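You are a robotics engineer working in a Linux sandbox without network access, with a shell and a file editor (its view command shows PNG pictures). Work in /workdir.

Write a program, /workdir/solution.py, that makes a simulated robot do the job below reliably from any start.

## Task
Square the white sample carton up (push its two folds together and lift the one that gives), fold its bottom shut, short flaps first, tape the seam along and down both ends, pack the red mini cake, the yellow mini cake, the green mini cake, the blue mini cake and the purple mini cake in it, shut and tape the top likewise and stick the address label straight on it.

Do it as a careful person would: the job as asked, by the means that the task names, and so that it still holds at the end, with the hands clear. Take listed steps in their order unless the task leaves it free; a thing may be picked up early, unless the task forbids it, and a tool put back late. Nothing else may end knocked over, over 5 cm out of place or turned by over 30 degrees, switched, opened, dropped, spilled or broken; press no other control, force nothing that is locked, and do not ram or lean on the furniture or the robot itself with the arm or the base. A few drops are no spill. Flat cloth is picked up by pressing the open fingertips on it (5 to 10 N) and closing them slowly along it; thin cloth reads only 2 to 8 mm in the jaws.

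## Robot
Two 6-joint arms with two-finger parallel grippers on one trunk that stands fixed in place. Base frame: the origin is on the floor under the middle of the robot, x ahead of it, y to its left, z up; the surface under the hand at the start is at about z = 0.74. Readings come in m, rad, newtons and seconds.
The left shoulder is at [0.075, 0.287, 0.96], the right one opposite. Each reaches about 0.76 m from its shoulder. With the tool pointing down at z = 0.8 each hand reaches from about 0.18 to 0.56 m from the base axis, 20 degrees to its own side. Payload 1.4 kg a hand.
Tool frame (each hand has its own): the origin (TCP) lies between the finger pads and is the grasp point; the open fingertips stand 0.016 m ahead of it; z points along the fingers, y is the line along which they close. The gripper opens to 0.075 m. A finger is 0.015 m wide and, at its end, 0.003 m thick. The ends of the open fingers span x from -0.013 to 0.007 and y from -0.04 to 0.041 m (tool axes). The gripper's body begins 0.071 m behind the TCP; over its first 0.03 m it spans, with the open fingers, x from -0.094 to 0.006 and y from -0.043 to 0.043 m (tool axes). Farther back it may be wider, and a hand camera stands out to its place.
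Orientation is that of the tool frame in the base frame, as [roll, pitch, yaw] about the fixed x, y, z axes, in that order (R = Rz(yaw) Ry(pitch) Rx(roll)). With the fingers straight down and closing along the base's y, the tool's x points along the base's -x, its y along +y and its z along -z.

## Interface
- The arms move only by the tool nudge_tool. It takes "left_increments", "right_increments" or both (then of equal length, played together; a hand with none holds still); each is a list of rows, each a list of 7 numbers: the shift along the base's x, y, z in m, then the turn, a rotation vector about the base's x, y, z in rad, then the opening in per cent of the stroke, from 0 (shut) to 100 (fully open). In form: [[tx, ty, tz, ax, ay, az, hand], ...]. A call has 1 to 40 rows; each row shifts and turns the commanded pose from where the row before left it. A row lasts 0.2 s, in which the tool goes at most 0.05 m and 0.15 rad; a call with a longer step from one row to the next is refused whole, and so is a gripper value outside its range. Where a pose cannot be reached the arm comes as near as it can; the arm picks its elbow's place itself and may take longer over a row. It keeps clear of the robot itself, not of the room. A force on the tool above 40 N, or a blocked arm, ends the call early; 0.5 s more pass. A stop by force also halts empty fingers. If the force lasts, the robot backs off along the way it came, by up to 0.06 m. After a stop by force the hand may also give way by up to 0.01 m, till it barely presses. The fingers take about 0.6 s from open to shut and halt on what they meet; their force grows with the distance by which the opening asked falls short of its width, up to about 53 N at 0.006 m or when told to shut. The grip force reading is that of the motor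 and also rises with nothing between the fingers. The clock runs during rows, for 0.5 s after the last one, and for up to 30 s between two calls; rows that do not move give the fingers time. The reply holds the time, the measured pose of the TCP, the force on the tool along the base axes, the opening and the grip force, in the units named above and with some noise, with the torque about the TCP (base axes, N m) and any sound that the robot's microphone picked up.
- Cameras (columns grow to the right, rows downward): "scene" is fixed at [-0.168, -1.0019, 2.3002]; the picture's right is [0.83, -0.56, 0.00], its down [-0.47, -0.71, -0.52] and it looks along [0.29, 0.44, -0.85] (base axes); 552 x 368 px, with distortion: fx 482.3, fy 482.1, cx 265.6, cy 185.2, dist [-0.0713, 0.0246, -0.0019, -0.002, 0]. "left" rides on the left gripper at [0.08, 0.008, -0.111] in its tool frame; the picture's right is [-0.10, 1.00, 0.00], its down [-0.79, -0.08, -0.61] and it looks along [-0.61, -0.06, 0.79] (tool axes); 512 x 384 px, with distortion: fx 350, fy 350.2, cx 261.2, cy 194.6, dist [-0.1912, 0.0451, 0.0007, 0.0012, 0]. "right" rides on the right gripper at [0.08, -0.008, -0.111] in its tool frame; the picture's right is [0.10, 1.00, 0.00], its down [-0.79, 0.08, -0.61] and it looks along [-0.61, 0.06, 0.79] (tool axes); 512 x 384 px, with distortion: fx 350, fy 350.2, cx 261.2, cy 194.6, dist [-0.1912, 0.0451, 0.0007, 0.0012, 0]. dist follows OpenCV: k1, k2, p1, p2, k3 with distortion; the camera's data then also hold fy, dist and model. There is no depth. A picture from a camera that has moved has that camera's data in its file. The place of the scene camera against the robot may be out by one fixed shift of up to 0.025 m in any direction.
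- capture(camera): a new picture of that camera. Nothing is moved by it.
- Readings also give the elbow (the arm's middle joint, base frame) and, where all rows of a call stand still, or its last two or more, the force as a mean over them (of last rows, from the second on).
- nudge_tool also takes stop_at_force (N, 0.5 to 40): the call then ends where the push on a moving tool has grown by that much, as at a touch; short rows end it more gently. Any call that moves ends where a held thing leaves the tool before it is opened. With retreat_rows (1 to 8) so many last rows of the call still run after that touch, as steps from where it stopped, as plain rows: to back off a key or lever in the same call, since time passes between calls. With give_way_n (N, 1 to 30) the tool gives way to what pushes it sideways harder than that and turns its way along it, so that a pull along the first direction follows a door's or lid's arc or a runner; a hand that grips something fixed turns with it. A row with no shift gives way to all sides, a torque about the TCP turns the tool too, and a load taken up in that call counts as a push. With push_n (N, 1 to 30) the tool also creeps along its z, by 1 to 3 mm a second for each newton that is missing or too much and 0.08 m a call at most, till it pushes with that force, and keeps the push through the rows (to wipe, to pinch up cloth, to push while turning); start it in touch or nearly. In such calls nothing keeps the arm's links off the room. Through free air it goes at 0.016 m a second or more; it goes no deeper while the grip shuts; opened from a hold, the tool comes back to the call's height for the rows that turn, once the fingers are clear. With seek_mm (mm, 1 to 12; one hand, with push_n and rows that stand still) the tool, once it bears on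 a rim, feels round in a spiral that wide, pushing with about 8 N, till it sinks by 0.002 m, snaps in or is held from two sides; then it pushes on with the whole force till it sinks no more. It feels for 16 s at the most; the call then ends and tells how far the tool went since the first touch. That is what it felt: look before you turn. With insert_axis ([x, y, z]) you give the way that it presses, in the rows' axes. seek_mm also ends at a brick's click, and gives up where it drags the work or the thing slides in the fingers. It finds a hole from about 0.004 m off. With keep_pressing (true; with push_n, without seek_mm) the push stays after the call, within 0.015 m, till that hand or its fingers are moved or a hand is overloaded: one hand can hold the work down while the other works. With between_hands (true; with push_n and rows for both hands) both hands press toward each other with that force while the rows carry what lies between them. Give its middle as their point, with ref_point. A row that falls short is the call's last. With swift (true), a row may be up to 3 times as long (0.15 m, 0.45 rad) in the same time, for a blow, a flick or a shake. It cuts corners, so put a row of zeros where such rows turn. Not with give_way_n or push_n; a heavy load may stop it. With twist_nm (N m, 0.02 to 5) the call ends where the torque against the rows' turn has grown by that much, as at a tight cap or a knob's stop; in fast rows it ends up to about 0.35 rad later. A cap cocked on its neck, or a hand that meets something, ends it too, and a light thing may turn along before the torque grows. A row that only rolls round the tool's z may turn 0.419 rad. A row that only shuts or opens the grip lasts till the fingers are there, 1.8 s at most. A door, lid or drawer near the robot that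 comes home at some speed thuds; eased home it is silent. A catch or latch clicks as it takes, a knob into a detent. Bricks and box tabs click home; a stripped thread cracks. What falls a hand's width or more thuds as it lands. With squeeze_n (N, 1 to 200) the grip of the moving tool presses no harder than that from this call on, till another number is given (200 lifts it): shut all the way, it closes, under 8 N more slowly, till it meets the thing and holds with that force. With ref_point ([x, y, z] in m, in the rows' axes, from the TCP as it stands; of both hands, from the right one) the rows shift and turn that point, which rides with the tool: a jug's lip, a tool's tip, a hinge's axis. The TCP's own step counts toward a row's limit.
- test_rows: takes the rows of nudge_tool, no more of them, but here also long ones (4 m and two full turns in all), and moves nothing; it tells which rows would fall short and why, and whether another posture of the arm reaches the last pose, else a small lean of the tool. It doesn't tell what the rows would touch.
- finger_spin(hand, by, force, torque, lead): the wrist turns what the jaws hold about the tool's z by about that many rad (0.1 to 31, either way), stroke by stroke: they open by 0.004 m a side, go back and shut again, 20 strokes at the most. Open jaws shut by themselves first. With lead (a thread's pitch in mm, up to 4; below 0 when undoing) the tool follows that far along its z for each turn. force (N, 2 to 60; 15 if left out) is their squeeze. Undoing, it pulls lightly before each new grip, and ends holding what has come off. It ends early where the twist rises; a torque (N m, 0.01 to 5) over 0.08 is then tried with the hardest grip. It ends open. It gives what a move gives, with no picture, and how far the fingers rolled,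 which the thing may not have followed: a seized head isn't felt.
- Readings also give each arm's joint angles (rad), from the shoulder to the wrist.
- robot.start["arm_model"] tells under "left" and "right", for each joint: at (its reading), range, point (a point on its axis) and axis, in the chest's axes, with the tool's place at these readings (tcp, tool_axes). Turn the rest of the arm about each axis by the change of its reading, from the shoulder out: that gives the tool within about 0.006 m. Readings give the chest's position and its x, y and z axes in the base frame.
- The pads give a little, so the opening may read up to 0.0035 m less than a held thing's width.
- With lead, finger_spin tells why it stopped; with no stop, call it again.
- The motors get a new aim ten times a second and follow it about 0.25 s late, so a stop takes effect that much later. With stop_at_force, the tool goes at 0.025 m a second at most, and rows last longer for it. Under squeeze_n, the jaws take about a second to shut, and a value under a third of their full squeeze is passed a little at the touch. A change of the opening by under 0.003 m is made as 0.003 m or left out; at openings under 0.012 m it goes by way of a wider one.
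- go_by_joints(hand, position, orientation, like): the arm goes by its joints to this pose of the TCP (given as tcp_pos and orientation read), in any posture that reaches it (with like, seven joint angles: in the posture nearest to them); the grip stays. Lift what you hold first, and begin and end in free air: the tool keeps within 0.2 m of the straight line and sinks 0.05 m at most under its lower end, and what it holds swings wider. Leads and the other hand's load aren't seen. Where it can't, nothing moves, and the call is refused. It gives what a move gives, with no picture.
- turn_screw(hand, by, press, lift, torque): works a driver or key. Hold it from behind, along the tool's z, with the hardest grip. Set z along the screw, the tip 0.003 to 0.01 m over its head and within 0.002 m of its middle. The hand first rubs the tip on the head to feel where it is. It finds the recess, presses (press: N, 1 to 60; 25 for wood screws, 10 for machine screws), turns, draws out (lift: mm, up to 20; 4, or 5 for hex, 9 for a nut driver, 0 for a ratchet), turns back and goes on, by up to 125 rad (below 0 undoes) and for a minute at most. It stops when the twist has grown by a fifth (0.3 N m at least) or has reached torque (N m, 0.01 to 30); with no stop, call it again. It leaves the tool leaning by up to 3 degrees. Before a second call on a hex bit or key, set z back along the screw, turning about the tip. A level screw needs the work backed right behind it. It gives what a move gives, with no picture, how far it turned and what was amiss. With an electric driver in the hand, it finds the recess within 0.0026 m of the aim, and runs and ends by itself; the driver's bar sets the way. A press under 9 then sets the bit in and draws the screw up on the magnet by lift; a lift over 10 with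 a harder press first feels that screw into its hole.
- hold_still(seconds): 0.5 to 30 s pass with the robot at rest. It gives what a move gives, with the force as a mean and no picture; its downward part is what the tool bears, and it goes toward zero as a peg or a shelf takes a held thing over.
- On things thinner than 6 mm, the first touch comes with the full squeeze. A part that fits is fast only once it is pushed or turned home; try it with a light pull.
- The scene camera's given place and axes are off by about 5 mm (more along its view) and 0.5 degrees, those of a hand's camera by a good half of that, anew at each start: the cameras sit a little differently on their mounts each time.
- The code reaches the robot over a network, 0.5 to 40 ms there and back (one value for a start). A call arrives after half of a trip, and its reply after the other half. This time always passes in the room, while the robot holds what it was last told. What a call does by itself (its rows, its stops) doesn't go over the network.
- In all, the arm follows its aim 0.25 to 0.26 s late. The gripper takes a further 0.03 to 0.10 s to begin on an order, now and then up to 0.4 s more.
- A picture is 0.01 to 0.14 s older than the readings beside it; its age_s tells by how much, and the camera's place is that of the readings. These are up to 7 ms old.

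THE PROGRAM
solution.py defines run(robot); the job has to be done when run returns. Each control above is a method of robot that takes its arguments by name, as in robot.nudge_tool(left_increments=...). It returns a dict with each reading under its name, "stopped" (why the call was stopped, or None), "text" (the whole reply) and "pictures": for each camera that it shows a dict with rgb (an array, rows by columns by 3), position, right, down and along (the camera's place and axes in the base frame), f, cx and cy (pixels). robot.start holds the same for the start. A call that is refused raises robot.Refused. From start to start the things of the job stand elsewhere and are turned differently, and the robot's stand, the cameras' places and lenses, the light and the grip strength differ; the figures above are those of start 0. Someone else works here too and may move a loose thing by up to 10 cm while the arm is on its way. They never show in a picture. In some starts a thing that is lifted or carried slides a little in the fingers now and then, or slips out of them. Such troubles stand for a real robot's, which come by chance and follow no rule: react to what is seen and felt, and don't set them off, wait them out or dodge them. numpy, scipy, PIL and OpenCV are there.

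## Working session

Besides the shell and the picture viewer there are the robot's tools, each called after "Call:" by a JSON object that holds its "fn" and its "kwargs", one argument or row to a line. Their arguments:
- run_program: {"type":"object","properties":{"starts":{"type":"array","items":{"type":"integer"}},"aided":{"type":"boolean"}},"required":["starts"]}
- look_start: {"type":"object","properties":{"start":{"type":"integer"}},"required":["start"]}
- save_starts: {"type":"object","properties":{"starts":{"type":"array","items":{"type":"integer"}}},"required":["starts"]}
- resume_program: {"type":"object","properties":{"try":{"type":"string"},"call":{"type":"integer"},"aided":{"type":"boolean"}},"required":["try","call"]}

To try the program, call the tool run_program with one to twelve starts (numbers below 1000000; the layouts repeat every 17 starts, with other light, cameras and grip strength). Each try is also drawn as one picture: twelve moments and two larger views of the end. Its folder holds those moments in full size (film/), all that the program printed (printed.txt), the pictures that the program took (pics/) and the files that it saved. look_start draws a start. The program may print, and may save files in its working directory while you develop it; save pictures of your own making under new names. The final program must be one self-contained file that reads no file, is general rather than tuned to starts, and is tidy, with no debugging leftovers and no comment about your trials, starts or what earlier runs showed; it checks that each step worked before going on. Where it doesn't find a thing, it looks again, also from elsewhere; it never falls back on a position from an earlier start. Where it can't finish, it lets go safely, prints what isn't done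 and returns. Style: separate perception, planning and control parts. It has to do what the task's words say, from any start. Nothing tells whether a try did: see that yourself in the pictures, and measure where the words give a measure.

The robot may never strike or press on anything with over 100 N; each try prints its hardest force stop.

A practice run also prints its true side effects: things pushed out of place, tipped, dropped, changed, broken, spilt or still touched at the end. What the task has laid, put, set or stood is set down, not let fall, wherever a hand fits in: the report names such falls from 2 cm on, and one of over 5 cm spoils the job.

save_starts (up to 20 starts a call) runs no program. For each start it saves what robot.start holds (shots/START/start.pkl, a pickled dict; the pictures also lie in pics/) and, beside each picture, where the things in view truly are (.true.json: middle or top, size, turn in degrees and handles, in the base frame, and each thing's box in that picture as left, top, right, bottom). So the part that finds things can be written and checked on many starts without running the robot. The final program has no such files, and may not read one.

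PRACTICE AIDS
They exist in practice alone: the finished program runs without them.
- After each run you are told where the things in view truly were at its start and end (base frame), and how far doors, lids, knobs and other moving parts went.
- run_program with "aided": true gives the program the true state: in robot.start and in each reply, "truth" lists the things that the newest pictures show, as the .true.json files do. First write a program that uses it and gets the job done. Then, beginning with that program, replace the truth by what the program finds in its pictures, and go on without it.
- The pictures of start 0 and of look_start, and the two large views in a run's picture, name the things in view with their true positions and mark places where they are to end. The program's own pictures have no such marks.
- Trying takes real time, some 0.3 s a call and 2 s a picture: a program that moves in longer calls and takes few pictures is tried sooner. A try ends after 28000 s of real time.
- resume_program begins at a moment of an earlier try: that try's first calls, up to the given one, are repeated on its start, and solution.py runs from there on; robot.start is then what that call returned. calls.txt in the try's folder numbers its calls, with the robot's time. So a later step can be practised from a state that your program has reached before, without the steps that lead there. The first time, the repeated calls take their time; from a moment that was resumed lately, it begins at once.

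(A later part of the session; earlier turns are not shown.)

```bash
cd /workdir/dev && cat control.py survey.py mover.py
```

```text
from views import *


# =====================================================================================
# Control: moving the arms
# =====================================================================================
STROKE = 0.075
TIP = vec(0, 0, 0.016)
STIFFNESS = vec(80, 80, 80, 10, 10, 10)


class Step:
    """A true pose of the tool, the force that it is to exert there at one of its points, and its opening."""

    def __init__(self, T, force=(0, 0, 0), at=TIP, opening=None, torque=(0, 0, 0)):
        self.T, self.at, self.opening = T, at, opening
        self.wrench = np.r_[force, cross(T[:3, :3] @ at, force) + torque]

    def shifted(self, shift):
        step = Step(shifted(self.T, shift), at=self.at, opening=self.opening)
        step.wrench = self.wrench
        return step

    def toward(self, other, part):
        step = Step(moved(self.T, difference(self.T, other.T) * part), opening=self.opening + (other.opening - self.opening) * part)
        step.wrench = self.wrench + (other.wrench - self.wrench) * part
        return step


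def jacobian(hand, q):
    T, places, axes = chain(hand, q)
    return np.c_[np.cross(axes, T[:3, 3] - places), axes].T


class Arms:
    """Both arms, moved in true coordinates through their calibrated models."""

    def __init__(self, robot):
        self.robot = robot
        self.reading = robot.start
        self.model = {hand: ArmModel(hand) for hand in SIDE}
        self.aim, self.goal, self.bias = {}, {}, {hand: np.zeros(3) for hand in SIDE}
        self.adrift = set()
        for hand in SIDE:
            self.stay(hand, STROKE)

    def stay(self, hand, opening=None):
        """Take the place where the hand has got to as its aim."""
        self.aim[hand] = self.read_pose(hand)
        self.goal[hand] = Step(self.where(hand), opening=self.goal[hand].opening if opening is None else opening)

    def adopt(self, models):
        self.model = models
        for hand in SIDE:
            self.goal[hand].T = models[hand].true_pose(inverse(hand, self.aim[hand]))

    def joints(self, hand):
        return np.delete(np.array(self.reading[hand + "_joint angles"], float), 2)

    def read_pose(self, hand):
        return pose(self.reading[hand + "_tcp_pos"], Rotation.from_euler("xyz", self.reading[hand + "_orientation"]).as_matrix())

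    def where(self, hand):
        """The true pose of the tool."""
        return self.model[hand].true_pose(self.joints(hand))

    def aimed(self, hand):
        return self.goal[hand].T

    def width(self, hand):
        return self.reading[hand + "_grip_width"]

    def force(self, hand):
        return np.array(self.reading[hand + "_contact_force"], float)

    def pushing(self, hand, at=TIP):
        """The force that the tool exerts at one of its points, judged by how far the joints have given way."""
        q = self.joints(hand)
        J, T, (mass, centre) = jacobian(hand, q), forward(hand, q), self.model[hand].load
        torques = STIFFNESS * (inverse(hand, self.aim[hand]) - q) - J.T @ Step(T, 9.81 * mass * EZ, centre).wrench
        J = J[:3] + np.cross(J[3:].T, T[:3, :3] @ at).T
        friction = vec(0.5, 0.8, 0.8, 0.2, 0.12, 0.12)
        return np.linalg.lstsq(J.T / friction[:, None], torques / friction, rcond=None)[0]

    def look(self, camera):
        picture = self.robot.capture(camera=camera)["pictures"][camera]
        return View(picture, camera, self.joints(camera), self.model[camera]) if camera in SIDE else View(picture)

    def command_for(self, hand, step):
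        q = self.model[hand].joints_for(step.T)
        if min((q - JOINT_LOW).min(), (JOINT_HIGH - q).min()) < -0.12:
            raise Failure("a pose is beyond the reach of the %s arm" % hand)
        mass, centre = self.model[hand].load
        q = q + jacobian(hand, q).T @ (step.wrench + Step(step.T, 9.81 * mass * EZ, centre).wrench) / STIFFNESS
        return forward(hand, np.clip(q, JOINT_LOW + 0.002, JOINT_HIGH - 0.002))

    def commands_for(self, steps):
        """Pairs (commanded pose, step) for each hand, with more of them where a row would be too long."""
        commands = {hand: [(self.aim[hand], None)] for hand in steps}
        for row in zip(*steps.values()):
            changes = [difference(commands[hand][-1][0], self.command_for(hand, step)) for hand, step in zip(steps, row)]
            parts = 1 + int(max(max(norm(d[:3]) / 0.049, norm(d[3:]) / 0.148) for d in changes))
            for hand, step, d in zip(steps, row, changes):
                commands[hand] += [(moved(commands[hand][-1][0], d * (k + 1) / parts), step) for k in range(parts)]
        return {hand: pairs[1:] for hand, pairs in commands.items()}

    def play(self, steps, **options):
        """Send equally long lists of steps, one per hand. Returns why the motion was cut short, or None."""
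        commands = self.commands_for(steps)
        for first in range(0, max(map(len, commands.values())), 40):
            arguments = dict(options)
            for hand in steps:
                rows = arguments[hand + "_increments"] = []
                for T, step in commands[hand][first:first + 40]:
                    rows.append(difference(self.aim[hand], T).tolist() + [100 * min(1, max(0, step.opening / STROKE))])
                    self.aim[hand], self.goal[hand] = T, step
            self.reading = self.robot.nudge_tool(**arguments)
            short = re.search(r"out of reach[^\n]*?row (\d+)[^\n]*", self.reading["text"])
            if self.reading["stopped"] or short:
                self.adrift.update(steps)
                for hand in steps:
                    if self.reading["stopped"]:
                        self.stay(hand)
                    else:
                        self.aim[hand], self.goal[hand] = commands[hand][first + int(short[1]) - 1]
                return self.reading["stopped"] or short[0]
        return None

    def follow(self, paths, speed=0.12, turn=0.5, rest=0, **options):
        """Lead each hand through its poses or steps, all hands in step, at up to speed (m/s) and turn (rad/s)."""
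        count = max(map(len, paths.values()))
        paths = {hand: [self.goal[hand]] + [s if isinstance(s, Step) else Step(s) for s in list(path) + [path[-1]] * (count - len(path))]
                 for hand, path in paths.items()}
        seconds = np.full(count, 1e-6)
        for hand, path in paths.items():
            for k, (a, b) in enumerate(zip(path, path[1:])):
                b.opening = a.opening if b.opening is None else b.opening
                d, sent = difference(a.T, b.T), difference(self.command_for(hand, a), self.command_for(hand, b))
                seconds[k] = max(seconds[k], norm(d[:3]) / speed, norm(d[3:]) / turn, norm(sent[:3]) / 0.21, norm(sent[3:]) / 0.64,
                                 norm(b.wrench[:3] - a.wrench[:3]) / 15, abs(b.opening - a.opening) / 0.125)
        clock = np.r_[0, np.cumsum(seconds)]
        rows = int(np.ceil(clock[-1] / 0.2))
        places = np.interp(np.r_[np.arange(1, rows + 1) / rows, [1] * rest] * clock[-1], clock, np.arange(count + 1))
        return self.play({hand: [path[k].toward(path[k + 1], place - k) for place in places for k in [min(int(place), count - 1)]]
                          for hand, path in paths.items()}, **options)

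    def go(self, hand, *path, **options):
        return self.follow({hand: path}, **options)

    def postures_along(self, hand, postures, count=40):
        """Evenly spaced postures from the present one through the given ones."""
        postures = [self.model[hand].joints_for(self.aimed(hand))] + list(postures)
        knots = np.r_[0, np.cumsum([np.abs(b - a).max() + 1e-9 for a, b in zip(postures, postures[1:])])]
        return np.array([np.interp(np.linspace(0, knots[-1], count + 1)[1:], knots, joint) for joint in np.transpose(postures)]).T

    def swing(self, routes, opening=None, speed=0.21, turn=0.64):
        """Move by the joints through lists of postures, both hands at once."""
        paths = {}
        for hand, postures in routes.items():
            along, self.bias[hand] = self.postures_along(hand, postures), np.zeros(3)
            start, end = self.goal[hand].opening, (opening or {}).get(hand, self.goal[hand].opening)
            paths[hand] = [Step(self.model[hand].true_pose(q), opening=width) for q, width in zip(along, np.linspace(start, end, len(along)))]
        return self.follow(paths, speed, turn)

    def jump(self, hand, q, goal=None):
        """A quick move through free air to joint readings. After it the commanded pose is known for sure."""
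        T = forward(hand, q)
        self.reading = self.robot.go_by_joints(hand=hand, position=T[:3, 3].tolist(), like=np.insert(q, 2, 0).tolist(),
                                               orientation=Rotation.from_matrix(T[:3, :3]).as_euler("xyz").tolist())
        self.aim[hand], self.goal[hand] = T, goal or Step(self.model[hand].true_pose(q), opening=self.goal[hand].opening)
        if self.reading["stopped"]:
            self.stay(hand)
        else:
            self.adrift.discard(hand)
        return self.reading["stopped"]

    def heard(self, sound):
        return sound in str(self.reading.get("heard"))

    def grip(self, hand, opening, rows=3, **options):
        step = self.goal[hand].toward(self.goal[hand], 0)
        step.opening = opening
        return self.play({hand: [step] * rows}, **options)

    def rest(self, seconds=0.5):
        self.reading = self.robot.hold_still(seconds=seconds)

    def settle(self, targets, tolerance=0.0015, tries=3):
        """Make up for the joints' friction till the tools truly stand at their targets."""
        for _ in range(tries):
            errors = {hand: difference(self.where(hand), T) for hand, T in targets.items()}
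            off = {hand: d for hand, d in errors.items() if norm(d[:3]) > tolerance or norm(d[3:]) > 10 * tolerance}
            if not off:
                break
            self.follow({hand: [moved(self.aimed(hand), 0.8 * d)] for hand, d in off.items()})

    def track(self, legs, free=np.eye(3), gain=0.6, meanwhile=None, **options):
        """Follow legs of steps, one leg a call, and make up along the free directions for where the tools fall short.
        Another hand may take plain steps meanwhile."""
        for leg in legs:
            for hand in leg:
                self.bias[hand] = self.bias[hand] @ np.transpose(free) @ free
            paths = {hand: [step.shifted(self.bias[hand]) for step in steps] for hand, steps in leg.items()}
            stop = self.follow({**paths, **(meanwhile or {})}, **options)
            if stop:
                raise Failure("an arm was stopped: %s" % stop)
            for hand, steps in leg.items():
                short = tf(steps[-1].T, steps[-1].at) - tf(self.where(hand), steps[-1].at)
                self.bias[hand] = np.clip(self.bias[hand] + gain * (short @ np.transpose(free)) @ free, -0.03, 0.03)
from control import *
SURVEY = {
    "left": [(-0.4, -0.4, 2.1, 1.3, 1.3, -1.6), (0.8, 0.1, 2.1, 1.1, 2.4, -1.0), (0.6, 0.3, 1.4, 1.2, 1.8, -0.8),
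             (0.6, 0.1, 1.6, 1.0, 1.6, 0.4), (0.4, -0.4, 2.3, 0.4, 1.2, 1.7), (0.2, 0.0, 2.2, 0.3, 0.8, 1.4),
             (0.2, 0.4, 1.7, 1.3, 0.8, 1.6), (0.0, 0.0, 1.5, 1.4, 1.57, 0.0)],
    "right": [(0.7, -0.1, 2.2, 0.5, 2.4, -0.9), (0.0, -0.2, 2.2, 0.7, 2.3, -1.8), (-0.8, 0.4, 1.4, 1.3, 1.6, -1.1),
              (-0.8, 0.0, 2.1, 0.9, 0.9, 1.4), (-0.3, 0.0, 1.7, 1.3, 1.8, 1.6), (0.4, 0.2, 1.3, 1.4, 1.5, 1.5),
              (0.2, 0.3, 1.9, 0.8, 0.8, 1.8), (0.0, -0.1, 1.5, 1.3, 1.57, 0.0)]}
PARK = {"left": vec(-0.5, -0.3, 1.7, 1.3, 1.57, 0), "right": vec(-0.7, -0.3, 1.7, 1.3, 1.57, 0)}
def survey(arms):
    views=[]
    arms.swing({h:[PARK[h]] for h in SIDE})
    for hand in SIDE:
        for q in SURVEY[hand]:
            arms.jump(hand,vec(*q)); arms.rest(); views.append(arms.look(hand))
        arms.jump(hand,PARK[hand])
    return views
from search import *


class Mover(Arms):
    """Arms that find their own way among the known things."""

    def __init__(self, robot):
        super().__init__(robot)
        self.things = {"table": TABLE, "trunk": TRUNK}
        self.held = {hand: np.zeros((0, 4)) for hand in SIDE}

    def blocks(self, without=()):
        return [block for name, thing in self.things.items() if name not in without for block in thing.blocks()]

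    @contextlib.contextmanager
    def ignoring(self, names):
        """Plan as if these things were gone."""
        known = self.things
        self.things = {name: thing for name, thing in known.items() if name not in names}
        try:
            yield
        finally:
            self.things = known

    def shape(self, hand, opening=None):
        return np.vstack([hand_balls(hand, self.goal[hand].opening if opening is None else opening), self.held[hand]])

    def posture(self, hand):
        return self.model[hand].joints_for(self.aimed(hand))

    def spheres(self, hand, poses, opening=None):
        return arm_balls(self.model[hand], self.model[hand].rough_joints(np.asarray(poses)), self.shape(hand, opening))

    def room(self, hand, opening=None, without=(), alone=False):
        other = OTHER[hand]
        return Room(self.model[hand], self.shape(hand, opening), self.blocks(without), None if alone else self.spheres(other, self.aimed(other)))

    def merits(self, hand, poses, opening=None, without=(), touched=(), alone=True, ends=2):
        """How roomy each pose is: the least of joint margin (rad) and clearance (dm).
        The fingers' ends count for nothing, and the hand may come close to the touched blocks."""
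        poses = np.asarray(poses)
        postures = self.model[hand].rough_joints(poses.reshape(-1, 4, 4))
        merits = joint_margin(postures)
        reached = merits > -0.05
        if reached.any():
            room = self.room(hand, opening, without, alone)
            room.in_hand = room.in_hand[ends:]
            room_merits = 10 * room.clearance(postures[reached])
            if touched:
                room_merits = np.minimum(room_merits, 0.05 + 20 * gaps(*arm_balls(room.model, postures[reached], room.in_hand), touched))
            merits[reached] = np.minimum(merits[reached], room_merits)
        return merits.reshape(poses.shape[:-2])

    def way(self, hand, target, opening):
        q = self.model[hand].joints_for(target) if np.ndim(target) == 2 else target
        if joint_margin(q) < -0.1:
            raise Failure("a pose is beyond the reach of the %s arm" % hand)
        return self.room(hand, max(self.goal[hand].opening, opening)).route(self.posture(hand), q)

    def travel(self, targets, opening=None, **options):
        """Move hands to postures or poses, round whatever is in the way; both at once where they stay well apart."""
        opening = {hand: self.goal[hand].opening if opening is None else opening[hand] if isinstance(opening, dict) else opening for hand in targets}
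        waiting = list(targets)
        while waiting:
            routes = {hand: route for hand in waiting for route in [self.way(hand, targets[hand], opening[hand])] if route}
            if not routes:
                stuck = OTHER[waiting[0]]
                if len(waiting) < 2 or norm(self.posture(stuck) - PARK[stuck]) < 0.01:
                    raise Failure("the %s arm has no free way" % waiting[0])
                self.travel({stuck: PARK[stuck]})
                continue
            if len(routes) == 2:
                a, b = (arm_balls(self.model[hand], self.postures_along(hand, routes[hand]), self.shape(hand, STROKE)) for hand in SIDE)
                if min(gaps_between((a[0][i], a[1]), (b[0][j], b[1])).min() for i, j in (np.s_[5:, :-5], np.s_[:, :], np.s_[:-5, 5:])) < 0.03:
                    del routes["left"]
            stop = self.swing(routes, opening, **options)
            if stop:
                raise Failure("an arm was stopped on its way: %s" % stop)
            waiting = [hand for hand in waiting if hand not in routes]
        for hand in self.adrift & set(targets):
            with contextlib.suppress(self.robot.Refused):
                self.jump(hand, inverse(hand, self.aim[hand]), self.goal[hand])

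    def take(self, hand, spheres, mass=0.0, centre=(0, 0, 0)):
        """From now on the hand carries these spheres and this mass, given in the tool frame."""
        self.held[hand], self.model[hand].load = spheres, (mass, np.asarray(centre, float))

    def let_go(self, hand, opening):
        self.take(hand, np.zeros((0, 4)))
        self.grip(hand, opening)
```

```bash
cd /workdir/dev && cat drive.py dry.py dryall.py go.sh; cat stub.py 2>/dev/null | head -30
```

```text
"""dev driver: truth-backed finders, checkpoints, dry world"""
import glob, time, copy
import job as J
from job import *
from lab import Lab, log, pickle, os, sys, traceback
from lab2 import true_carton
np.set_printoptions(precision=3,suppress=True,linewidth=200)
EDGE=dict(enumerate((.16,.35,.23,.22,.31,.29,.18,.32,.21,.27,.25,.33,.28,.30,.35,.17,.30)))
def relabel(c,guess):
    best=None
    for s in ((1,1,1),(1,-1,-1),(-1,1,-1),(-1,-1,1)):
        T=c.T@pose(R=np.diag(s).astype(float)); score=np.trace(T[:3,:3].T@guess.T[:3,:3])
        if best is None or score>best[0]: best=(score,Carton(T,{(e*s[2],a,d*s[a]):v for (e,a,d),v in c.flaps.items()},c.shear*s[2]))
    return best[1]
def truth_carton(truth):
    """frame with z toward the top end"""
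    loc={'left':-EX,'right':EX,'front':EY,'back':-EY}
    shear=(90-truth.get('right wall',truth.get('left wall'))['now'])*DEG; best=None
    for sh in (shear,-shear):
        c=Carton(np.eye(4),None,sh); P=[];Q=[]
        for k,t in truth.items():
            w=k.split()
            if k=='carton': P.append(c.hinge(1,1,1)[:3,3]*vec(1,1,0)); Q.append(t['centre'])
            elif w[-1]=='flap':
                key=(1 if w[1]=='top' else -1,int(w[0] in('front','back')),int(loc[w[0]].sum())); P.append(c.hinge(*key)[:3,3]); Q.append(t['pivot']); c.flaps[key]=t['now']*DEG
            elif w[-1]=='wall': P.append(c.hinge(1,int(w[0]=='back'),int(loc[w[0]].sum()))[:3,3]*vec(1,1,0)); Q.append(t['centre'])
        P,Q=np.array(P),np.array(Q); R,e=Rotation.align_vectors(Q-Q.mean(0),P-P.mean(0)); R=R.as_matrix(); c.T=pose(Q.mean(0)-R@P.mean(0),R)
        if best is None or e<best[0]: best=(e,c)
    return best[1],best[0]
def show(c):
    f=lambda e:' '.join('%d'%round(c.flaps[(e,)+k[1:]]/DEG) for k in (LEFT_FLAP,RIGHT_FLAP,NEAR_FLAP,FAR_FLAP))
    return 'at %s yaw %.1f z%s shear %.1f LRNF %s / %s'%(c.T[:3,3],azimuth(c.T[:3,0])/DEG,c.T[:3,2].round(2),c.shear/DEG,f(1),f(-1))
def cake_colours(views,cakes):
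    hues=dict(red=0,yellow=25,green=52,blue=112,purple=142); S=np.zeros((len(cakes),5))
    for v in views:
        hsv=cv2.cvtColor(v.rgb,cv2.COLOR_RGB2HSV).astype(float)
        for i,t in enumerate(cakes):
            uv=v.project(np.array([vec(*t['centre'])+.016*heading(a)+.015*EZ for a in range(6)]))
            for u,w in uv[v.shows(uv)].astype(int):
                if hsv[w,u,1]>130 and hsv[w,u,2]>40: S[i]+=[abs(wrap(hsv[w,u,0]-h,180))<12 for h in hues.values()]
    from scipy.optimize import linear_sum_assignment
    return {COLOURS[j]:cakes[i] for i,j in zip(*linear_sum_assignment(-S))}
class Truth:
    def __init__(s,lab,start): s.r=lab; s.start=start
    def keep(s,kind,views,expected,true,**k):
        pickle.dump(dict(kind=kind,views=views,expected=expected,true=true,n=s.r.n,**k),open('see_%03d_%s.pkl'%(s.r.n,kind),'wb'))
    def gun(s): t=s.r.truth['red tape gun']; return Gun.lying_at(t['centre'],t['yaw']*DEG)
    def feeder(s): t=s.r.truth['address label']; return Feeder(pose(t['centre'],rz((t['yaw']+90)*DEG)))
    def find_things(s,views,scene):
        s.keep('things',views+[scene],None,None)
        c=truth_carton(s.r.truth)[0]; c=relabel(c,Carton(pose(R=lying(-PI/2)))); c=lying_carton(*footing(c),FLAT)
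        d=dict(bench=Bench(on_table((EDGE[s.start],-.2)),.5),feeder=s.feeder(),gun=s.gun(),carton=c)
        d.update({k:Cake(on_table(t['centre'])) for k,t in cake_colours(views,list(s.r.all_cakes.values())).items()})
        s.keep('things',views+[scene],None,d,raw=dict(s.r.truth)); return d
    def find_carton(s,views,expected,arms):
        fresh={k:t for k,t in s.r.truth.items() if t['n']>s.r.n-len(views)}
        c,e=truth_carton({**{k:t for k,t in s.r.truth.items() if 'wall' in k and not any('wall' in f for f in fresh)},**fresh})
        for k,t in s.r.truth.items():
            w=k.split()
            if w[-1]=='flap': c.flaps[(1 if w[1]=='top' else -1,int(w[0] in('front','back')),1 if w[0] in('right','front') else -1)]=t['now']*DEG
        c=relabel(c,expected); log('SEE',s.r.n,show(c),'off',(difference(expected.T,c.T)*np.r_[[1000]*3,[1/DEG]*3]).round(),'fit %.4f'%e)
        s.keep('carton',views,expected,c,arms=[arms.spheres(h,arms.where(h),arms.width(h)) for h in SIDE],things=dict(arms.things))
        assert c.T[:3,2]@expected.T[:3,2]>.8 and max(abs(c.flaps[k]-expected.flaps[k]) for k in c.flaps)<28*DEG,'unexpected'
        return c
    def find_cake(s,views,name,expected):
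        t=min(s.r.cakes,key=lambda t:norm(t['centre']-expected.T[:3,3])); c=Cake(on_table(t['centre'])); log('CAKE',s.r.n,name,t['centre'],(c.T-expected.T)[:2,3])
        s.keep('cake',views,expected,c,name=name); return c
    def find_gun(s,views,expected): g=s.gun(); log('GUN',s.r.n,difference(expected.T,g.T)); s.keep('gun',views,expected,g); return g
    def find_feeder(s,views,expected): g=s.feeder(); s.keep('feeder',views,expected,g); return g
    def install(s):
        for n in dir(s):
            if n.startswith('find_'): setattr(J,n,getattr(s,n))
def steps():
    close=lambda end:[(end+'_spread',Job.spread),(end+'_short',Job.fold_short_flaps),(end+'_far',Job.fold_far_flap),(end+'_long',Job.fold_long_flaps),(end+'_tape',Job.tape)]
    return ([('survey',Job.survey),('room',Job.make_room),('square',Job.square),('stand',lambda j:j.stand_up(HEIGHT/2+FLAP)),('stage',Job.stage_gun)]+close('b')
        +[('lay',Job.lay_down),('stand2',lambda j:j.stand_up(TOP))]+close('t')[:1]+[(c,lambda j,c=c:j.pack(c)) for c in COLOURS]+close('t')[1:]
        +[('label',Job.stick_label),('home',Job.return_gun)])
def checkpoint(job,lab,name,tag=''):
    a=job.arms; d={k:v for k,v in a.__dict__.items() if k not in('robot','reading')}
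    pickle.dump(dict(name=name,arms=d,job={k:v for k,v in job.__dict__.items() if k not in('arms','things')},n=lab.n,truth=lab.truth,cakes=lab.cakes,all_cakes=lab.all_cakes,
        reading={k:v for k,v in a.reading.items() if k!='pictures'}),open('ck_%03d_%s%s.pkl'%(lab.n,name,tag),'wb'))
    log('CK',lab.n,name,'t=%.0f'%a.reading['time'])
def load_checkpoint(job,lab,f):
    d=pickle.load(open(f,'rb')); job.arms.__dict__.update(d['arms']); job.arms.reading=d['reading']; job.things=job.arms.things; job.arms.__dict__.setdefault('adrift',set()); job.things.update(table=TABLE,trunk=TRUNK); job.__dict__.update(d['job']); job.last=d['name']
    lab.n,lab.truth,lab.cakes,lab.all_cakes=d['n'],d['truth'],d['cakes'],d['all_cakes']; return d['name']
def play(job,lab,after,until):
    todo=steps(); names=[n for n,_ in todo]
    for name,f in todo[names.index(after)+1 if after else 0:names.index(until)+1 if until else None]:
        f(job); checkpoint(job,lab,name); job.last=name
def run(robot,ck=None,until=None):
    lab=Lab(robot); start=int(os.getcwd().split('start')[-1]); Truth(lab,start%17).install()
    if ck:
        class S: start=pickle.load(open(ck,'rb'))['reading']
        job=Job(S); job.arms.robot=lab; after=load_checkpoint(job,lab,ck)
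    else: job,after=Job(lab),None
    try: play(job,lab,after,until)
    except Exception as e:
        log(traceback.format_exc()); print('FAILED',lab.n,e)
        checkpoint(job,lab,getattr(job,'last',after),'_failed')
        for c in ('scene','left','right'): job.arms.look(c)
        log('END',show(relabel(truth_carton(lab.truth)[0],job.carton)))
"""dry run of the job against an ideal robot and world: python dry.py LAYOUT|CHECKPOINT [until] [noise]"""
from drive import *
import drive, lab
class Dry:
    class Refused(Exception): pass
    def __init__(s,start):
        s.r={k:v for k,v in start.items() if k!='truth'}; s.r['pictures']=pickle.load(open('/workdir/shots/3/start.pkl','rb'))['pictures']; s.start=s.r; s.t=0; s.n=0
        s.T={h:forward(h,np.delete(s.r[h+'_joint angles'],2)) for h in SIDE}; s.truth={}; s.cakes=[]; s.all_cakes={}
    def reply(s):
        r=dict(s.r); r['stopped']=None; r['text']=''; r['time']=s.t; s.n+=1
        for h in SIDE:
            r[h+'_joint angles']=np.insert(inverse(h,s.T[h]),2,0); r[h+'_tcp_pos']=s.T[h][:3,3]; r[h+'_orientation']=Rotation.from_matrix(s.T[h][:3,:3]).as_euler('xyz')
        return r
    def nudge_tool(s,**k):
        n=0
        for h in SIDE:
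            for row in k.get(h+'_increments',[]):
                assert norm(row[:3])<=.05 and norm(row[3:6])<=.15, row
                s.T[h]=moved(s.T[h],np.array(row[:6]))
            n=max(n,len(k.get(h+'_increments',[])))
        s.t+=n*.2+.5; return s.reply()
    def go_by_joints(s,hand,position,orientation,like=None):
        s.T[hand]=pose(position,Rotation.from_euler('xyz',orientation).as_matrix()); s.t+=2; return s.reply()
    def hold_still(s,seconds): s.t+=seconds; return s.reply()
    def capture(s,camera): return s.reply()
def dry(what,until=None,noise=0.,seed=0,verbose=True):
    os.makedirs('/workdir/tmp/dry',exist_ok=True); os.chdir('/workdir/tmp/dry'); rnd=np.random.default_rng(seed)
    def jitter(c):
        if not noise: return c
        return c.moved_to(turned(shifted(c.T,np.r_[rnd.normal(0,noise*.01,2),0]),rz(rnd.normal(0,noise*3*DEG)),c.T[:3,3]))
    J.find_carton=lambda views,expected,arms: jitter(expected)
    J.find_cake=lambda views,name,expected: expected
    J.find_gun=J.find_feeder=lambda views,expected: expected
    J.confirm=lambda *a: None
    low=[]
    def require(merit,what):
        if merit<float(os.environ.get("LOW",.1)): low.append('%s %.2f'%(what,merit))
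    import search, plans
    J.require=search.require=plans.require=require
    Arms.where=lambda s,h: s.aimed(h) if h in s.goal else s.model[h].true_pose(s.joints(h))
    if isinstance(what,str):
        d=Dry(pickle.load(open(what,'rb'))['reading']); job=Job(d); after=load_checkpoint(job,d,what); d.T=dict(job.arms.aim)
    else:
        d=Dry(pickle.load(open('/workdir/shots/3/start.pkl','rb'))); job=Job(d); job.things.update(what); after='survey'; job.arms.swing({h:[PARK[h]] for h in SIDE})
    todo=steps(); names=[n for n,_ in todo]; out=[]
    for name,f in todo[names.index(after)+1:names.index(until)+1 if until else None]:
        t,c=d.t,time.time(); del low[:]
        try: f(job)
        except Exception as e:
            if verbose: traceback.print_exc()
            out.append('%s FAILED %s %s'%(name,e,low)); print(out[-1]) if verbose else 0; break
        if low: out.append('%s: %s'%(name,'; '.join(low)))
        if verbose: print('%-9s %4.0fs cpu %.1f %s'%(name,d.t-t,time.time()-c,'; '.join(low)),flush=True)
    return job,out,d.t
def layout(s):
    f=glob.glob('/workdir/runs/*_start%d/see_*_things.pkl'%s)
    if f: return pickle.load(open(sorted(f)[-1],'rb'))['true']
    from rec import load
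    class L: truth={}; all_cakes={}; n=0
    for x in load('6_%d'%s):
        for t in x[3].get('truth',[]):
            if t['name']=='mini cake': L.all_cakes[tuple(t['centre'])]=t
            else: L.truth[t['name'].replace('white sample ','').replace('carton ','')]=t
    views,scene,_=pickle.load(open(glob.glob('/workdir/runs/006_start%d/survey.pkl'%s)[0],'rb')); T=Truth(L,s); T.keep=lambda *a,**k:0
    return T.find_things(views,scene)
if __name__=='__main__':
    a=sys.argv[1:]+[None]*3
    job,_,t=dry(layout(int(a[0])) if a[0].isdigit() else a[0],a[1] if a[1]!='-' else None,float(a[2] or 0)); print('total %.0f s'%t)
"""python dryall.py [until] [layouts...]: dry runs on the recorded surveys"""
from dry import *
REC={0:17,1:18,2:19,3:3,4:21,5:22,6:23,7:24,8:25,9:26,10:10,11:11,12:29,13:30,14:31,15:15}
def lay(k):
    if k in REC: return layout(REC[k])
    from rough import rough
    return rough(k)
if __name__=='__main__':
    until=sys.argv[1] if sys.argv[1]!='-' else None
    for k in list(map(int,sys.argv[2:])) or range(17):
        L=lay(k); g=L['gun']; p,y=footing(L['carton'])
        job,out,t=dry(L,until,float(os.environ.get('NOISE',0)),k+int(os.environ.get('SEED',0)),False)
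        print(k,'gun',tf(g.T,g.MIDDLE)[:2].round(2),round(azimuth(g.T[:3,0])/DEG),'carton',p.round(2),round(y/DEG),'%.0fs'%t,' | '.join(out),flush=True)
#!/bin/bash
# go.sh [checkpoint-glob] [until]: write the dev stub
ck=None; [ -n "$1" ] && [ "$1" != - ] && ck="'$(ls /workdir/runs/$1 | tail -1)'"
un=None; [ -n "$2" ] && un="'$2'"
printf "import sys\nsys.path.insert(0,'/workdir/dev')\nimport drive\ndef run(robot): drive.run(robot,$ck,$un)\n" > /workdir/solution.py; tail -1 /workdir/solution.py
from lab2 import *
class R0: start=pickle.load(open('/workdir/shots/3/start.pkl','rb'))
arms=Mover(R0)
def att(T):
    z=T[:3,2]; a=azimuth(z); p=np.arcsin(-z[2]); R=(rz(a)@ry(p-PI/2)@FINGERS_DOWN).T@T[:3,:3]
    return tuple(round(x/DEG) for x in (a,p,azimuth(R[:,0])))
def carried(T,b): return np.c_[tf(T,b[:,:3]),b[:,3]]
```

```bash
cd /workdir/dev && cat search.py lab.py pv.py; sed -n 1,200p planning.py
```

```text
from finders import *


def roomiest(merits, step=1):
    """Merits by (waypoint, manner, setting): one manner, and a setting at each waypoint that changes by little.
    Returns the manner, the settings and their least merit."""
    cost = np.exp(-np.clip(merits, -0.5, 0.5) / 0.06)
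    settings = np.arange(merits.shape[2])
    change = np.abs(settings[:, None] - settings)
    change = np.where(change > step, 1e9, 0.003 * change ** 2)
    total, came_from = cost[0], []
    for row in cost[1:]:
        options = total[:, None, :] + change
        came_from.append(options.argmin(2))
        total = options.min(2) + row
    manner, setting = np.unravel_index(total.argmin(), total.shape)
    chosen = [setting]
    for back in came_from[::-1]:
        chosen.insert(0, back[manner, chosen[0]])
    return manner, chosen, float(merits[np.arange(len(chosen)), manner, chosen].min())


ATTITUDES = np.array([rz(a * DEG) @ ry((p - 90) * DEG) @ FINGERS_DOWN @ rz(r * DEG)
                      for p in range(20, 101, 10) for a in range(-105, 106, 15) for r in range(-100, 101, 25)])


def poses_at(points, attitudes, held=TIP):
    """Poses by (point, attitude) that bring a point of the tool to each of the points."""
    T = np.tile(np.eye(4), (len(points), len(attitudes), 1, 1))
    T[..., :3, :3], T[..., :3, 3] = attitudes, np.asarray(points)[:, None] - attitudes @ held
    return T


def best_pair(arms, poses, merits, opening, count=40):
    """Of each hand's paths, poses by (waypoint, choice), the two that are roomiest together, and their merit."""
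    top = {hand: np.argsort(-merits[hand])[:count] for hand in SIDE}
    spheres = {hand: [arms.spheres(hand, poses[hand][:, k], opening) for k in top[hand]] for hand in SIDE}
    found = (-9, 0, 0)
    for i, a in zip(top["left"], spheres["left"]):
        for j, b in zip(top["right"], spheres["right"]):
            own = min(merits["left"][i], merits["right"][j]) + 0.05 * (merits["left"][i] + merits["right"][j])
            if own > found[0]:
                found = max(found, (min(own, 12 * gaps_between(a, b).min()), i, j))
    return {"left": poses["left"][:, found[1]], "right": poses["right"][:, found[2]]}, found[0]


def smoothest(poses, merits, turn=0.45, stiffness=0.3):
    """One of the poses, given by (waypoint, choice), at each waypoint: roomy ones, with small turns between them."""
    good = [np.argsort(-row)[:400] for row in merits]
    total, came_from = 0, []
    for k, chosen in enumerate(good):
        if k:
            trace = poses[k][chosen, :3, :3].reshape(-1, 9) @ poses[k - 1][good[k - 1], :3, :3].reshape(-1, 9).T
            angle = np.arccos(np.clip((trace - 1) / 2, -1, 1))
            options = total + np.where(angle > turn, 1e9, stiffness * angle ** 2)
            came_from.append(options.argmin(1))
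            total = options.min(1)
        total = total + np.exp(-np.clip(merits[k][chosen], -0.5, 0.5) / 0.06)
    picks = [int(total.argmin())]
    for back in came_from[::-1]:
        picks.insert(0, back[picks[0]])
    picks = [chosen[pick] for chosen, pick in zip(good, picks)]
    return [row[k] for row, k in zip(poses, picks)], min(row[k] for row, k in zip(merits, picks)) - 9 * (total.min() > 1e8)


def smoothest_pair(arms, poses, merits, opening, **options):
    """Paths for both hands that also keep them clear of each other."""
    def beside(hand, path):
        return smoothest(poses[hand], [kept_apart(arms, hand, choices, row, opening, arms.spheres(OTHER[hand], [T], opening))
                                       for row, choices, T in zip(merits[hand], poses[hand], path)], **options)

    results = []
    for hand in SIDE:
        paths, worth = {hand: smoothest(poses[hand], merits[hand], **options)[0]}, {}
        for _ in range(3):
            hand = OTHER[hand]
            paths[hand], worth[hand] = beside(hand, paths[OTHER[hand]])
        results.append((paths, min(worth.values())))
    return max(results, key=lambda result: result[1])


def cone(direction, tilts, around=12, rolls=12):
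    """Attitudes whose z leans from a direction by the given angles (degrees)."""
    F = frame(direction, x=vec(0.1, 0.2, 0.3))
    return np.array([F @ rz(a) @ ry(tilt * DEG) @ rz(roll - a) for tilt in tilts
                     for a in np.arange(around if tilt else 1) * 2 * PI / around for roll in np.arange(rolls) * 2 * PI / rolls])


def between(A, B, part):
    return moved(A, difference(A, B) * part)


def along(path, knots):
    """The pose, as a function of a value, on a path whose poses belong to the knots."""
    def at(value):
        place = np.interp(value, knots, range(len(knots))) if knots[0] < knots[-1] else np.interp(-value, -np.array(knots), range(len(knots)))
        k = min(int(place), len(knots) - 2)
        return between(path[k], path[k + 1], place - k)
    return at


def best(choices, merits, what, enough=0.3, liking=0.0):
    """The choice with the highest merit; among those with enough, the best liked."""
    k = int(np.argmax(np.minimum(merits, enough) + 0.01 * np.asarray(merits) + liking))
    require(merits[k], what)
    return choices[k]


def require(merit, what):
    if merit < -0.04:
        raise Failure("there is no room or reach to %s" % what)


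def apart(arms, hand, poses, opening, spheres):
    """Merits of poses for keeping clear of the other arm in all of its given postures."""
    own = arms.spheres(hand, poses, opening)
    return 0.03 + 10 * np.min([gaps_between(own, (centres[None], spheres[1])) for centres in spheres[0]], 0)


def kept_apart(arms, hand, poses, merits, opening, spheres):
    merits, fit = np.array(merits), np.asarray(merits) > -0.1
    if fit.any():
        merits[fit] = np.minimum(merits[fit], apart(arms, hand, poses[fit], opening, spheres))
    return merits
"""dev harness: recording, truth, checkpoints"""
import pickle, json, os, sys, traceback
from survey import *
from rec import Rec, rundir, load
np.set_printoptions(precision=3,suppress=True,linewidth=200)
LOG=[None]
def log(*a):
    if LOG[0] is None: LOG[0]=open('log.txt','w')
    print(*a,file=LOG[0],flush=True)
class Lab(Rec):
    def __init__(s,robot):
        s.truth={}; s.cakes=[]; s.all_cakes={}; super().__init__(robot)
    def dump(s,name,kw,r):
        super().dump(name,kw,r)
        for l in r.get('text','').split('\n'):
            if l and not l.startswith(('left_','right_','time','chest','taken','stops so far')) and 'joints allow' not in l: log('TEXT',s.n,l)
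        ck=[t for t in r.get('truth',[]) if t['name']=='mini cake']
        if ck: s.cakes=ck
        s.all_cakes.update({tuple(np.round(t['centre'],2)):t for t in ck})
        for t in r.get('truth',[]): t['n']=s.n
        if r.get('heard'): log('HEARD',s.n,r['heard'])
        s.now={t['name'].replace('white sample ','').replace('carton ',''):t for t in r.get('truth',[])}
        s.truth.update(s.now)
    def angles(s):
        return ' '.join('%s=%.1f'%(''.join(w[0] if w!='back' else 'k' for w in k.split()),t['now']) for k,t in sorted(s.now.items()) if 'now' in t and (t['now']!=0 or 'wall' in k))
    def state(s):
        c=s.now.get('carton',{})
        return '[%d] %s %s yaw %s tilt %s'%(s.n,s.angles(),c.get('centre'),c.get('yaw'),c.get('tilt'))
def save(name,arms,**extra):
    r=arms.robot
    pickle.dump(dict(n=r.n,model=arms.model,aim=arms.aim,goal=arms.goal,truth=r.truth,cakes=r.cakes,reading={k:v for k,v in arms.reading.items() if k!='pictures'},extra=extra),open('ck_%s.pkl'%name,'wb'))
    print('ck',name,r.n); log('ck',name,r.n)
def restore(robot,run,name):
    r=Lab(robot)
    if name=='survey':
        a=Arms(r); v,sc,m=pickle.load(open(rundir(run)+'/survey.pkl','rb')); a.aim={h:forward(h,PARK[h]) for h in SIDE}; a.adopt(m); r.n=51
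        for _,_,_,x in load(run)[:53]:
            r.truth.update({t['name'].replace('white sample ','').replace('carton ',''):t for t in x.get('truth',[])})
        return r,a,{}
    d=pickle.load(open(rundir(run)+'/ck_%s.pkl'%name,'rb'))
    class Stub: start=d['reading']
    a=Arms(Stub); a.robot=r; a.model,a.aim,a.goal=d['model'],d['aim'],d['goal']; r.n=d['n']; r.truth={**d['truth'],**r.truth}; r.cakes=d['cakes']
    return r,a,d['extra']
def tip(T): return tf(T,TIP)
def camera_pose(arms,hand,eye,target,up):
    """tool pose that puts the camera at eye looking at target"""
    s=SIDE[hand]; C=pose((.08,.008*s,-.111),frame(vec(-.61,-.06*s,.79),x=vec(-.1*s,1,0)))
    return pose(eye,frame(np.asarray(target)-eye,y=up))@inv(C)
def aim_camera(arms,hand,eye,target):
    c=[camera_pose(arms,hand,np.asarray(eye,float),np.asarray(target,float),expm(unit(np.asarray(target)-eye)*a)@vec(.3,.2,1)) for a in np.arange(0,6.28,.2)]
    T=max(c,key=arms.model[hand].margin); return T,arms.model[hand].margin(T)
def shot(arms,hand,eye,target,views):
    T,m=aim_camera(arms,hand,eye,target)
    if m<.02: log('no view',eye,m); return
    arms.jump(hand,arms.model[hand].joints_for(T)); arms.rest(); views.append(arms.look(hand)); pickle.dump(views,open('views.pkl','wb'))
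"""perception evaluation helpers"""
from drive import *
import finders as F
def surveys(): return sorted(glob.glob('/workdir/runs/067*/see_052*'))+sorted(glob.glob('/workdir/runs/045*/see_052*'))
@functools.lru_cache(None)
def pal(start):
    d=pickle.load(open(sorted(glob.glob('/workdir/runs/*_start%d/see_052_things.pkl'%start))[-1],'rb'))
    return {h:Palette([v for v in d['views'] if v.hand==h]) for h in SIDE},d['true']['bench']
def sample(f):
    f=f if f[0]=='/' else sorted(glob.glob('/workdir/runs/'+f))[-1]
    d=pickle.load(open(f,'rb')); P,b=pal(int(f.split('_start')[1].split('/')[0])); A=dict(zip(SIDE,d.get('arms',(None,None))))
    d['ev']=[Evidence(v,P[v.hand],A[OTHER[v.hand]],(lambda p:np.abs(b.inside(p)-.25)<.25) if d['kind']=='carton' else None) for v in d['views'] if v.hand]; return d
def overlay(e,things,cols=((0,255,0),(0,0,255),(255,0,0)),sc=1.):
    im=e.view.rgb[...,::-1].copy(); im[e.known==0,0]=110; im=cv2.resize(im,None,fx=sc,fy=sc,interpolation=cv2.INTER_AREA if sc<1 else cv2.INTER_CUBIC)
    for t,c in zip(things,itertools.cycle(cols)):
        if t is None: continue
        for a,b in (e.view.project(Outline(t,e.view.eye).pieces)+.5)*sc-.5:
            if min(a.min(),b.min())>-300: cv2.line(im,tuple(((.8*a+.2*b)*16).astype(int).tolist()),tuple(((.2*a+.8*b)*16).astype(int).tolist()),c,1,cv2.LINE_AA,4)
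    return im
def sheet(ims,cols):
    ims=list(ims)
    while len(ims)%cols: ims.append(ims[0]*0)
    cv2.imwrite('/workdir/tmp/m.png',np.vstack([np.hstack(ims[i:i+cols]) for i in range(0,len(ims),cols)]))
def err(t,x): return 'NONE' if x is None else '%3.0f %3.0f %4.1f'%(*(x.middle-t.middle)[:2]*1000,difference(t.T,x.T)[5]/DEG)
def cerr(t,c): return err(t,c)+' z%3.0f sh%4.1f fl '%((c.T-t.T)[2,3]*1000,(c.shear-t.shear)/DEG)+' '.join('%3.0f'%((c.flaps[k]-t.flaps[k])/DEG) for k in SHORT_FLAPS+LONG_FLAPS)
from survey import *


# =====================================================================================
# Planning: clearances and paths
# =====================================================================================
def balls(a, b, radius, count):
    """A row of spheres (x, y, z, radius) from a to b."""
    return np.c_[np.linspace(a, b, count), np.full(count, radius)]


def hand_balls(hand, opening):
    """Spheres that cover the gripper and its camera in the tool frame; the first four are the fingers' ends."""
    half = opening / 2
    fingers = [(x, side * (half + y), z, r) for x, y, z, r in (
        (-0.002, 0, 0.011, 0.005), (-0.004, 0, -0.004, 0.009), (-0.009, 0.001, -0.024, 0.014), (-0.008, 0.007, -0.052, 0.015),
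        (-0.035, 0.007, -0.052, 0.015), (-0.06, 0.007, -0.066, 0.013)) for side in (-1, 1)]
    body = [(x, y, -0.088, 0.02) for x in (-0.012, -0.044, -0.076) for y in (-0.027, 0, 0.027)]
    camera = vec(0.08, 0.008 * SIDE[hand], -0.115)
    return np.vstack([fingers, body, balls((-0.044, 0, -0.125), (-0.044, 0, -0.18), 0.038, 3),
                      balls((0, 0, -0.112), camera, 0.008, 5)[:-1], np.r_[camera, 0.018]])


def turns(axis, angles):
    """Rotations about a coordinate axis by many angles."""
    i, j = (axis + 1) % 3, (axis + 2) % 3
    R = np.zeros((len(angles), 3, 3))
    R[:, axis, axis] = 1
    R[:, i, i] = R[:, j, j] = np.cos(angles)
    R[:, j, i] = np.sin(angles)
    R[:, i, j] = -R[:, j, i]
    return R


def arm_balls(model, postures, in_hand):
    """Centres (posture, sphere, xyz) and radii of the spheres of a hand and of its arm."""
    s, q = -SIDE[model.hand], np.atleast_2d(postures) + model.zeros
    R = turns(2, s * q[:, 0])
    shoulder = arm_base(model.hand) + 0.02 * R[:, :, 0]
    R = R @ turns(1, q[:, 1])
    elbow = shoulder + 0.264 * R[:, :, 2]
    R = R @ turns(1, q[:, 2] - PI / 2)
    heel, knuckle = elbow + 0.06 * R[:, :, 2] + 0.06 * R[:, :, 0], elbow + R @ vec(0.245, 0, 0.06)
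    R = R @ turns(1, q[:, 3])
    wrist = knuckle + 0.074 * R[:, :, 0]
    motor = wrist + 0.066 * R[:, :, 2]
    R = R @ turns(2, -s * (q[:, 4] - PI / 2)) @ turns(0, s * q[:, 5]) @ TOOL_AXES
    tool = wrist[:, None] + (in_hand[:, :3] + WRIST_TO_TCP) @ R.transpose(0, 2, 1)
    links = ([motor, (motor + knuckle) / 2] + list(np.linspace(knuckle, heel, 5)) + list(np.linspace(elbow, shoulder, 5)[:3]))
    radii = [0.04, 0.036] + [0.042] * 5 + [0.048] * 3
    return tf(model.base, np.concatenate([tool, np.stack(links, 1)], 1)), np.r_[in_hand[:, 3], radii]


@functools.lru_cache(None)
def box_edges(*half):
    pieces = []
    for axis, a, b in itertools.product(range(3), (-1, 1), (-1, 1)):
        marks = [np.roll([place, a, b], axis) * half for place in np.linspace(-1, 1, round(half[axis] / 0.014) + 1)]
        pieces += zip(marks, marks[1:])
    return np.array(pieces)


class Block:
    """A box-shaped solid, given by its range along each axis of a frame."""

    def __init__(self, T, x, y, z, colour=None):
        self.T, self.colour = T @ pose((sum(x) / 2, sum(y) / 2, sum(z) / 2)), colour
        self.half = np.abs([x[1] - x[0], y[1] - y[0], z[1] - z[0]]) / 2

    def local(self, points):
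        return (points - self.T[:3, 3]) @ self.T[:3, :3]

    def outside(self, local):
        return np.abs(local) - self.half

    def distance(self, points):
        outside = self.outside(self.local(points))
        return np.sqrt((np.maximum(outside, 0) ** 2).sum(-1)) + np.minimum(outside.max(-1), 0)

    def crossings(self, eye, rays):
        middle, half = -eye[:, None] / rays, self.half[:, None] / np.abs(rays)
        return (middle - half).max(0), (middle + half).min(0)

    def hit(self, eye, rays):
        """After how many of its lengths each ray from the eye meets the solid."""
        first, last = self.crossings(self.local(eye), self.T[:3, :3].T @ rays.T + 1e-12)
        return np.where((first < last) & (first > 0), first, np.inf)

    def edges(self):
        """Pieces of the edges, by (piece, end, xyz)."""
        return tf(self.T, box_edges(*self.half.round(5)))


class Drum(Block):
    """A cylinder about the z axis of a frame."""

    def __init__(self, T, radius, z, colour=None):
        super().__init__(T, (-radius, radius), (-radius, radius), z, colour)

    def outside(self, local):
        return np.stack([np.hypot(local[..., 0], local[..., 1]), np.abs(local[..., 2])], -1) - self.half[1:]

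    def crossings(self, eye, rays):
        first, last = super().crossings(eye, rays)
        square = rays[0] ** 2 + rays[1] ** 2
        middle = -eye[:2] @ rays[:2] / square
        half = np.sqrt(np.maximum(middle ** 2 + (self.half[0] ** 2 - eye[:2] @ eye[:2]) / square, 0))
        return np.maximum(first, middle - half), np.minimum(last, middle + half)

    def edges(self):
        rim = np.array([[heading(k * PI / 7), heading((k + 1) * PI / 7)] for k in range(14)])
        return tf(self.T, np.concatenate([rim + EZ, rim - EZ]) * self.half)


class Solid(list):
    """Blocks that stand fixed."""

    def blocks(self):
        return self


TABLE = Solid([Block(np.eye(4), (-2, 2), (-2, 2), (0, TABLE_Z))])
TRUNK = Solid([Block(np.eye(4), (-0.3, 0.163), (-0.44, 0.44), (0.7, 0.863)), Block(np.eye(4), (-0.1, 0.04), (-0.055, 0.055), (0.8, 2))])


def gaps(centres, radii, blocks):
    """For each posture, the least distance between its spheres and the blocks."""
    return np.min([(block.distance(centres) - radii).min(-1) for block in blocks], 0)


def gaps_between(a, b):
    """For each posture, the least distance between two sets of spheres."""
    (A, ra), (B, rb) = a, b
    square = (A ** 2).sum(-1)[:, :, None] + (B ** 2).sum(-1)[:, None] - 2 * A @ B.transpose(0, 2, 1)
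    return (np.sqrt(np.maximum(square, 0)) - ra[:, None] - rb).min((1, 2))


class Room:
    """Judges the postures of one arm among the obstacles and beside the other arm."""

    def __init__(self, model, in_hand, blocks, other=None):
        self.model, self.in_hand, self.blocks, self.other = model, in_hand, blocks, other

    def clearance(self, postures):
        centres, radii = own = arm_balls(self.model, postures, self.in_hand)
        column = np.tile(arm_base(self.model.hand) - vec(0, 0.07)[:, None] * EZ, (len(centres), 1, 1))
        root = np.concatenate([centres[:, -3:], column], 1), vec(0.06, 0.06, 0.06, 0.074, 0.055)
        count = len(self.in_hand)
        gap = np.minimum(gaps(*own, self.blocks), gaps_between((centres[:, :count], radii[:count]), root))
        return gap if self.other is None else np.minimum(gap, gaps_between(own, self.other))

    def route(self, start, goal, wanted=0.025, tries=600):
        """Postures that lead from start to goal by straight joint moves, or None."""
        ends, spare = np.array([start, goal]), self.clearance([start, goal]) - 0.003

        def free(a, b):
            q = np.linspace(a, b, int(np.abs(b - a).max() / 0.04) + 2)
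            needed = np.minimum(wanted, (spare + 0.04 * np.abs(q[:, None] - ends).max(-1)).min(1))
            return bool((self.clearance(q) >= needed).all())

        if free(start, goal):
            return [goal]
        random = np.random.default_rng(0)
        trees = [[start]], [[goal]]
        for k in range(tries):
            centre = start + (goal - start) * random.random() + vec(0, -0.25, -0.1, 0, 0, 0)
            target = np.clip(centre + random.normal(0, min(0.8, 0.2 + k / 200), 6), JOINT_LOW + 0.08, JOINT_HIGH - 0.08)
            target[2] = max(target[2], 0.7)
            reached = []
            for tree in trees:
                path = min(tree, key=lambda path: norm(path[-1] - target))
                for part in (1, 0.4):
                    q = path[-1] + (target - path[-1]) * part
                    if free(path[-1], q):
                        tree.append(path + [q])
                        reached += [tree[-1]] * (part == 1)
                        break
            if len(reached) == 2:
                path = reached[0] + reached[1][-2::-1]
                for _ in range(3):
                    path = [q for a, b in zip(path, path[1:]) for q in (a, (a + b) / 2)] + [goal]
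                    short, k = [start], 0
                    while k < len(path) - 1:
                        k = next(j for j in range(len(path) - 1, k, -1) if j == k + 1 or free(path[k], path[j]))
                        short.append(path[k])
                    path = short
                return path[1:]
        return None
```

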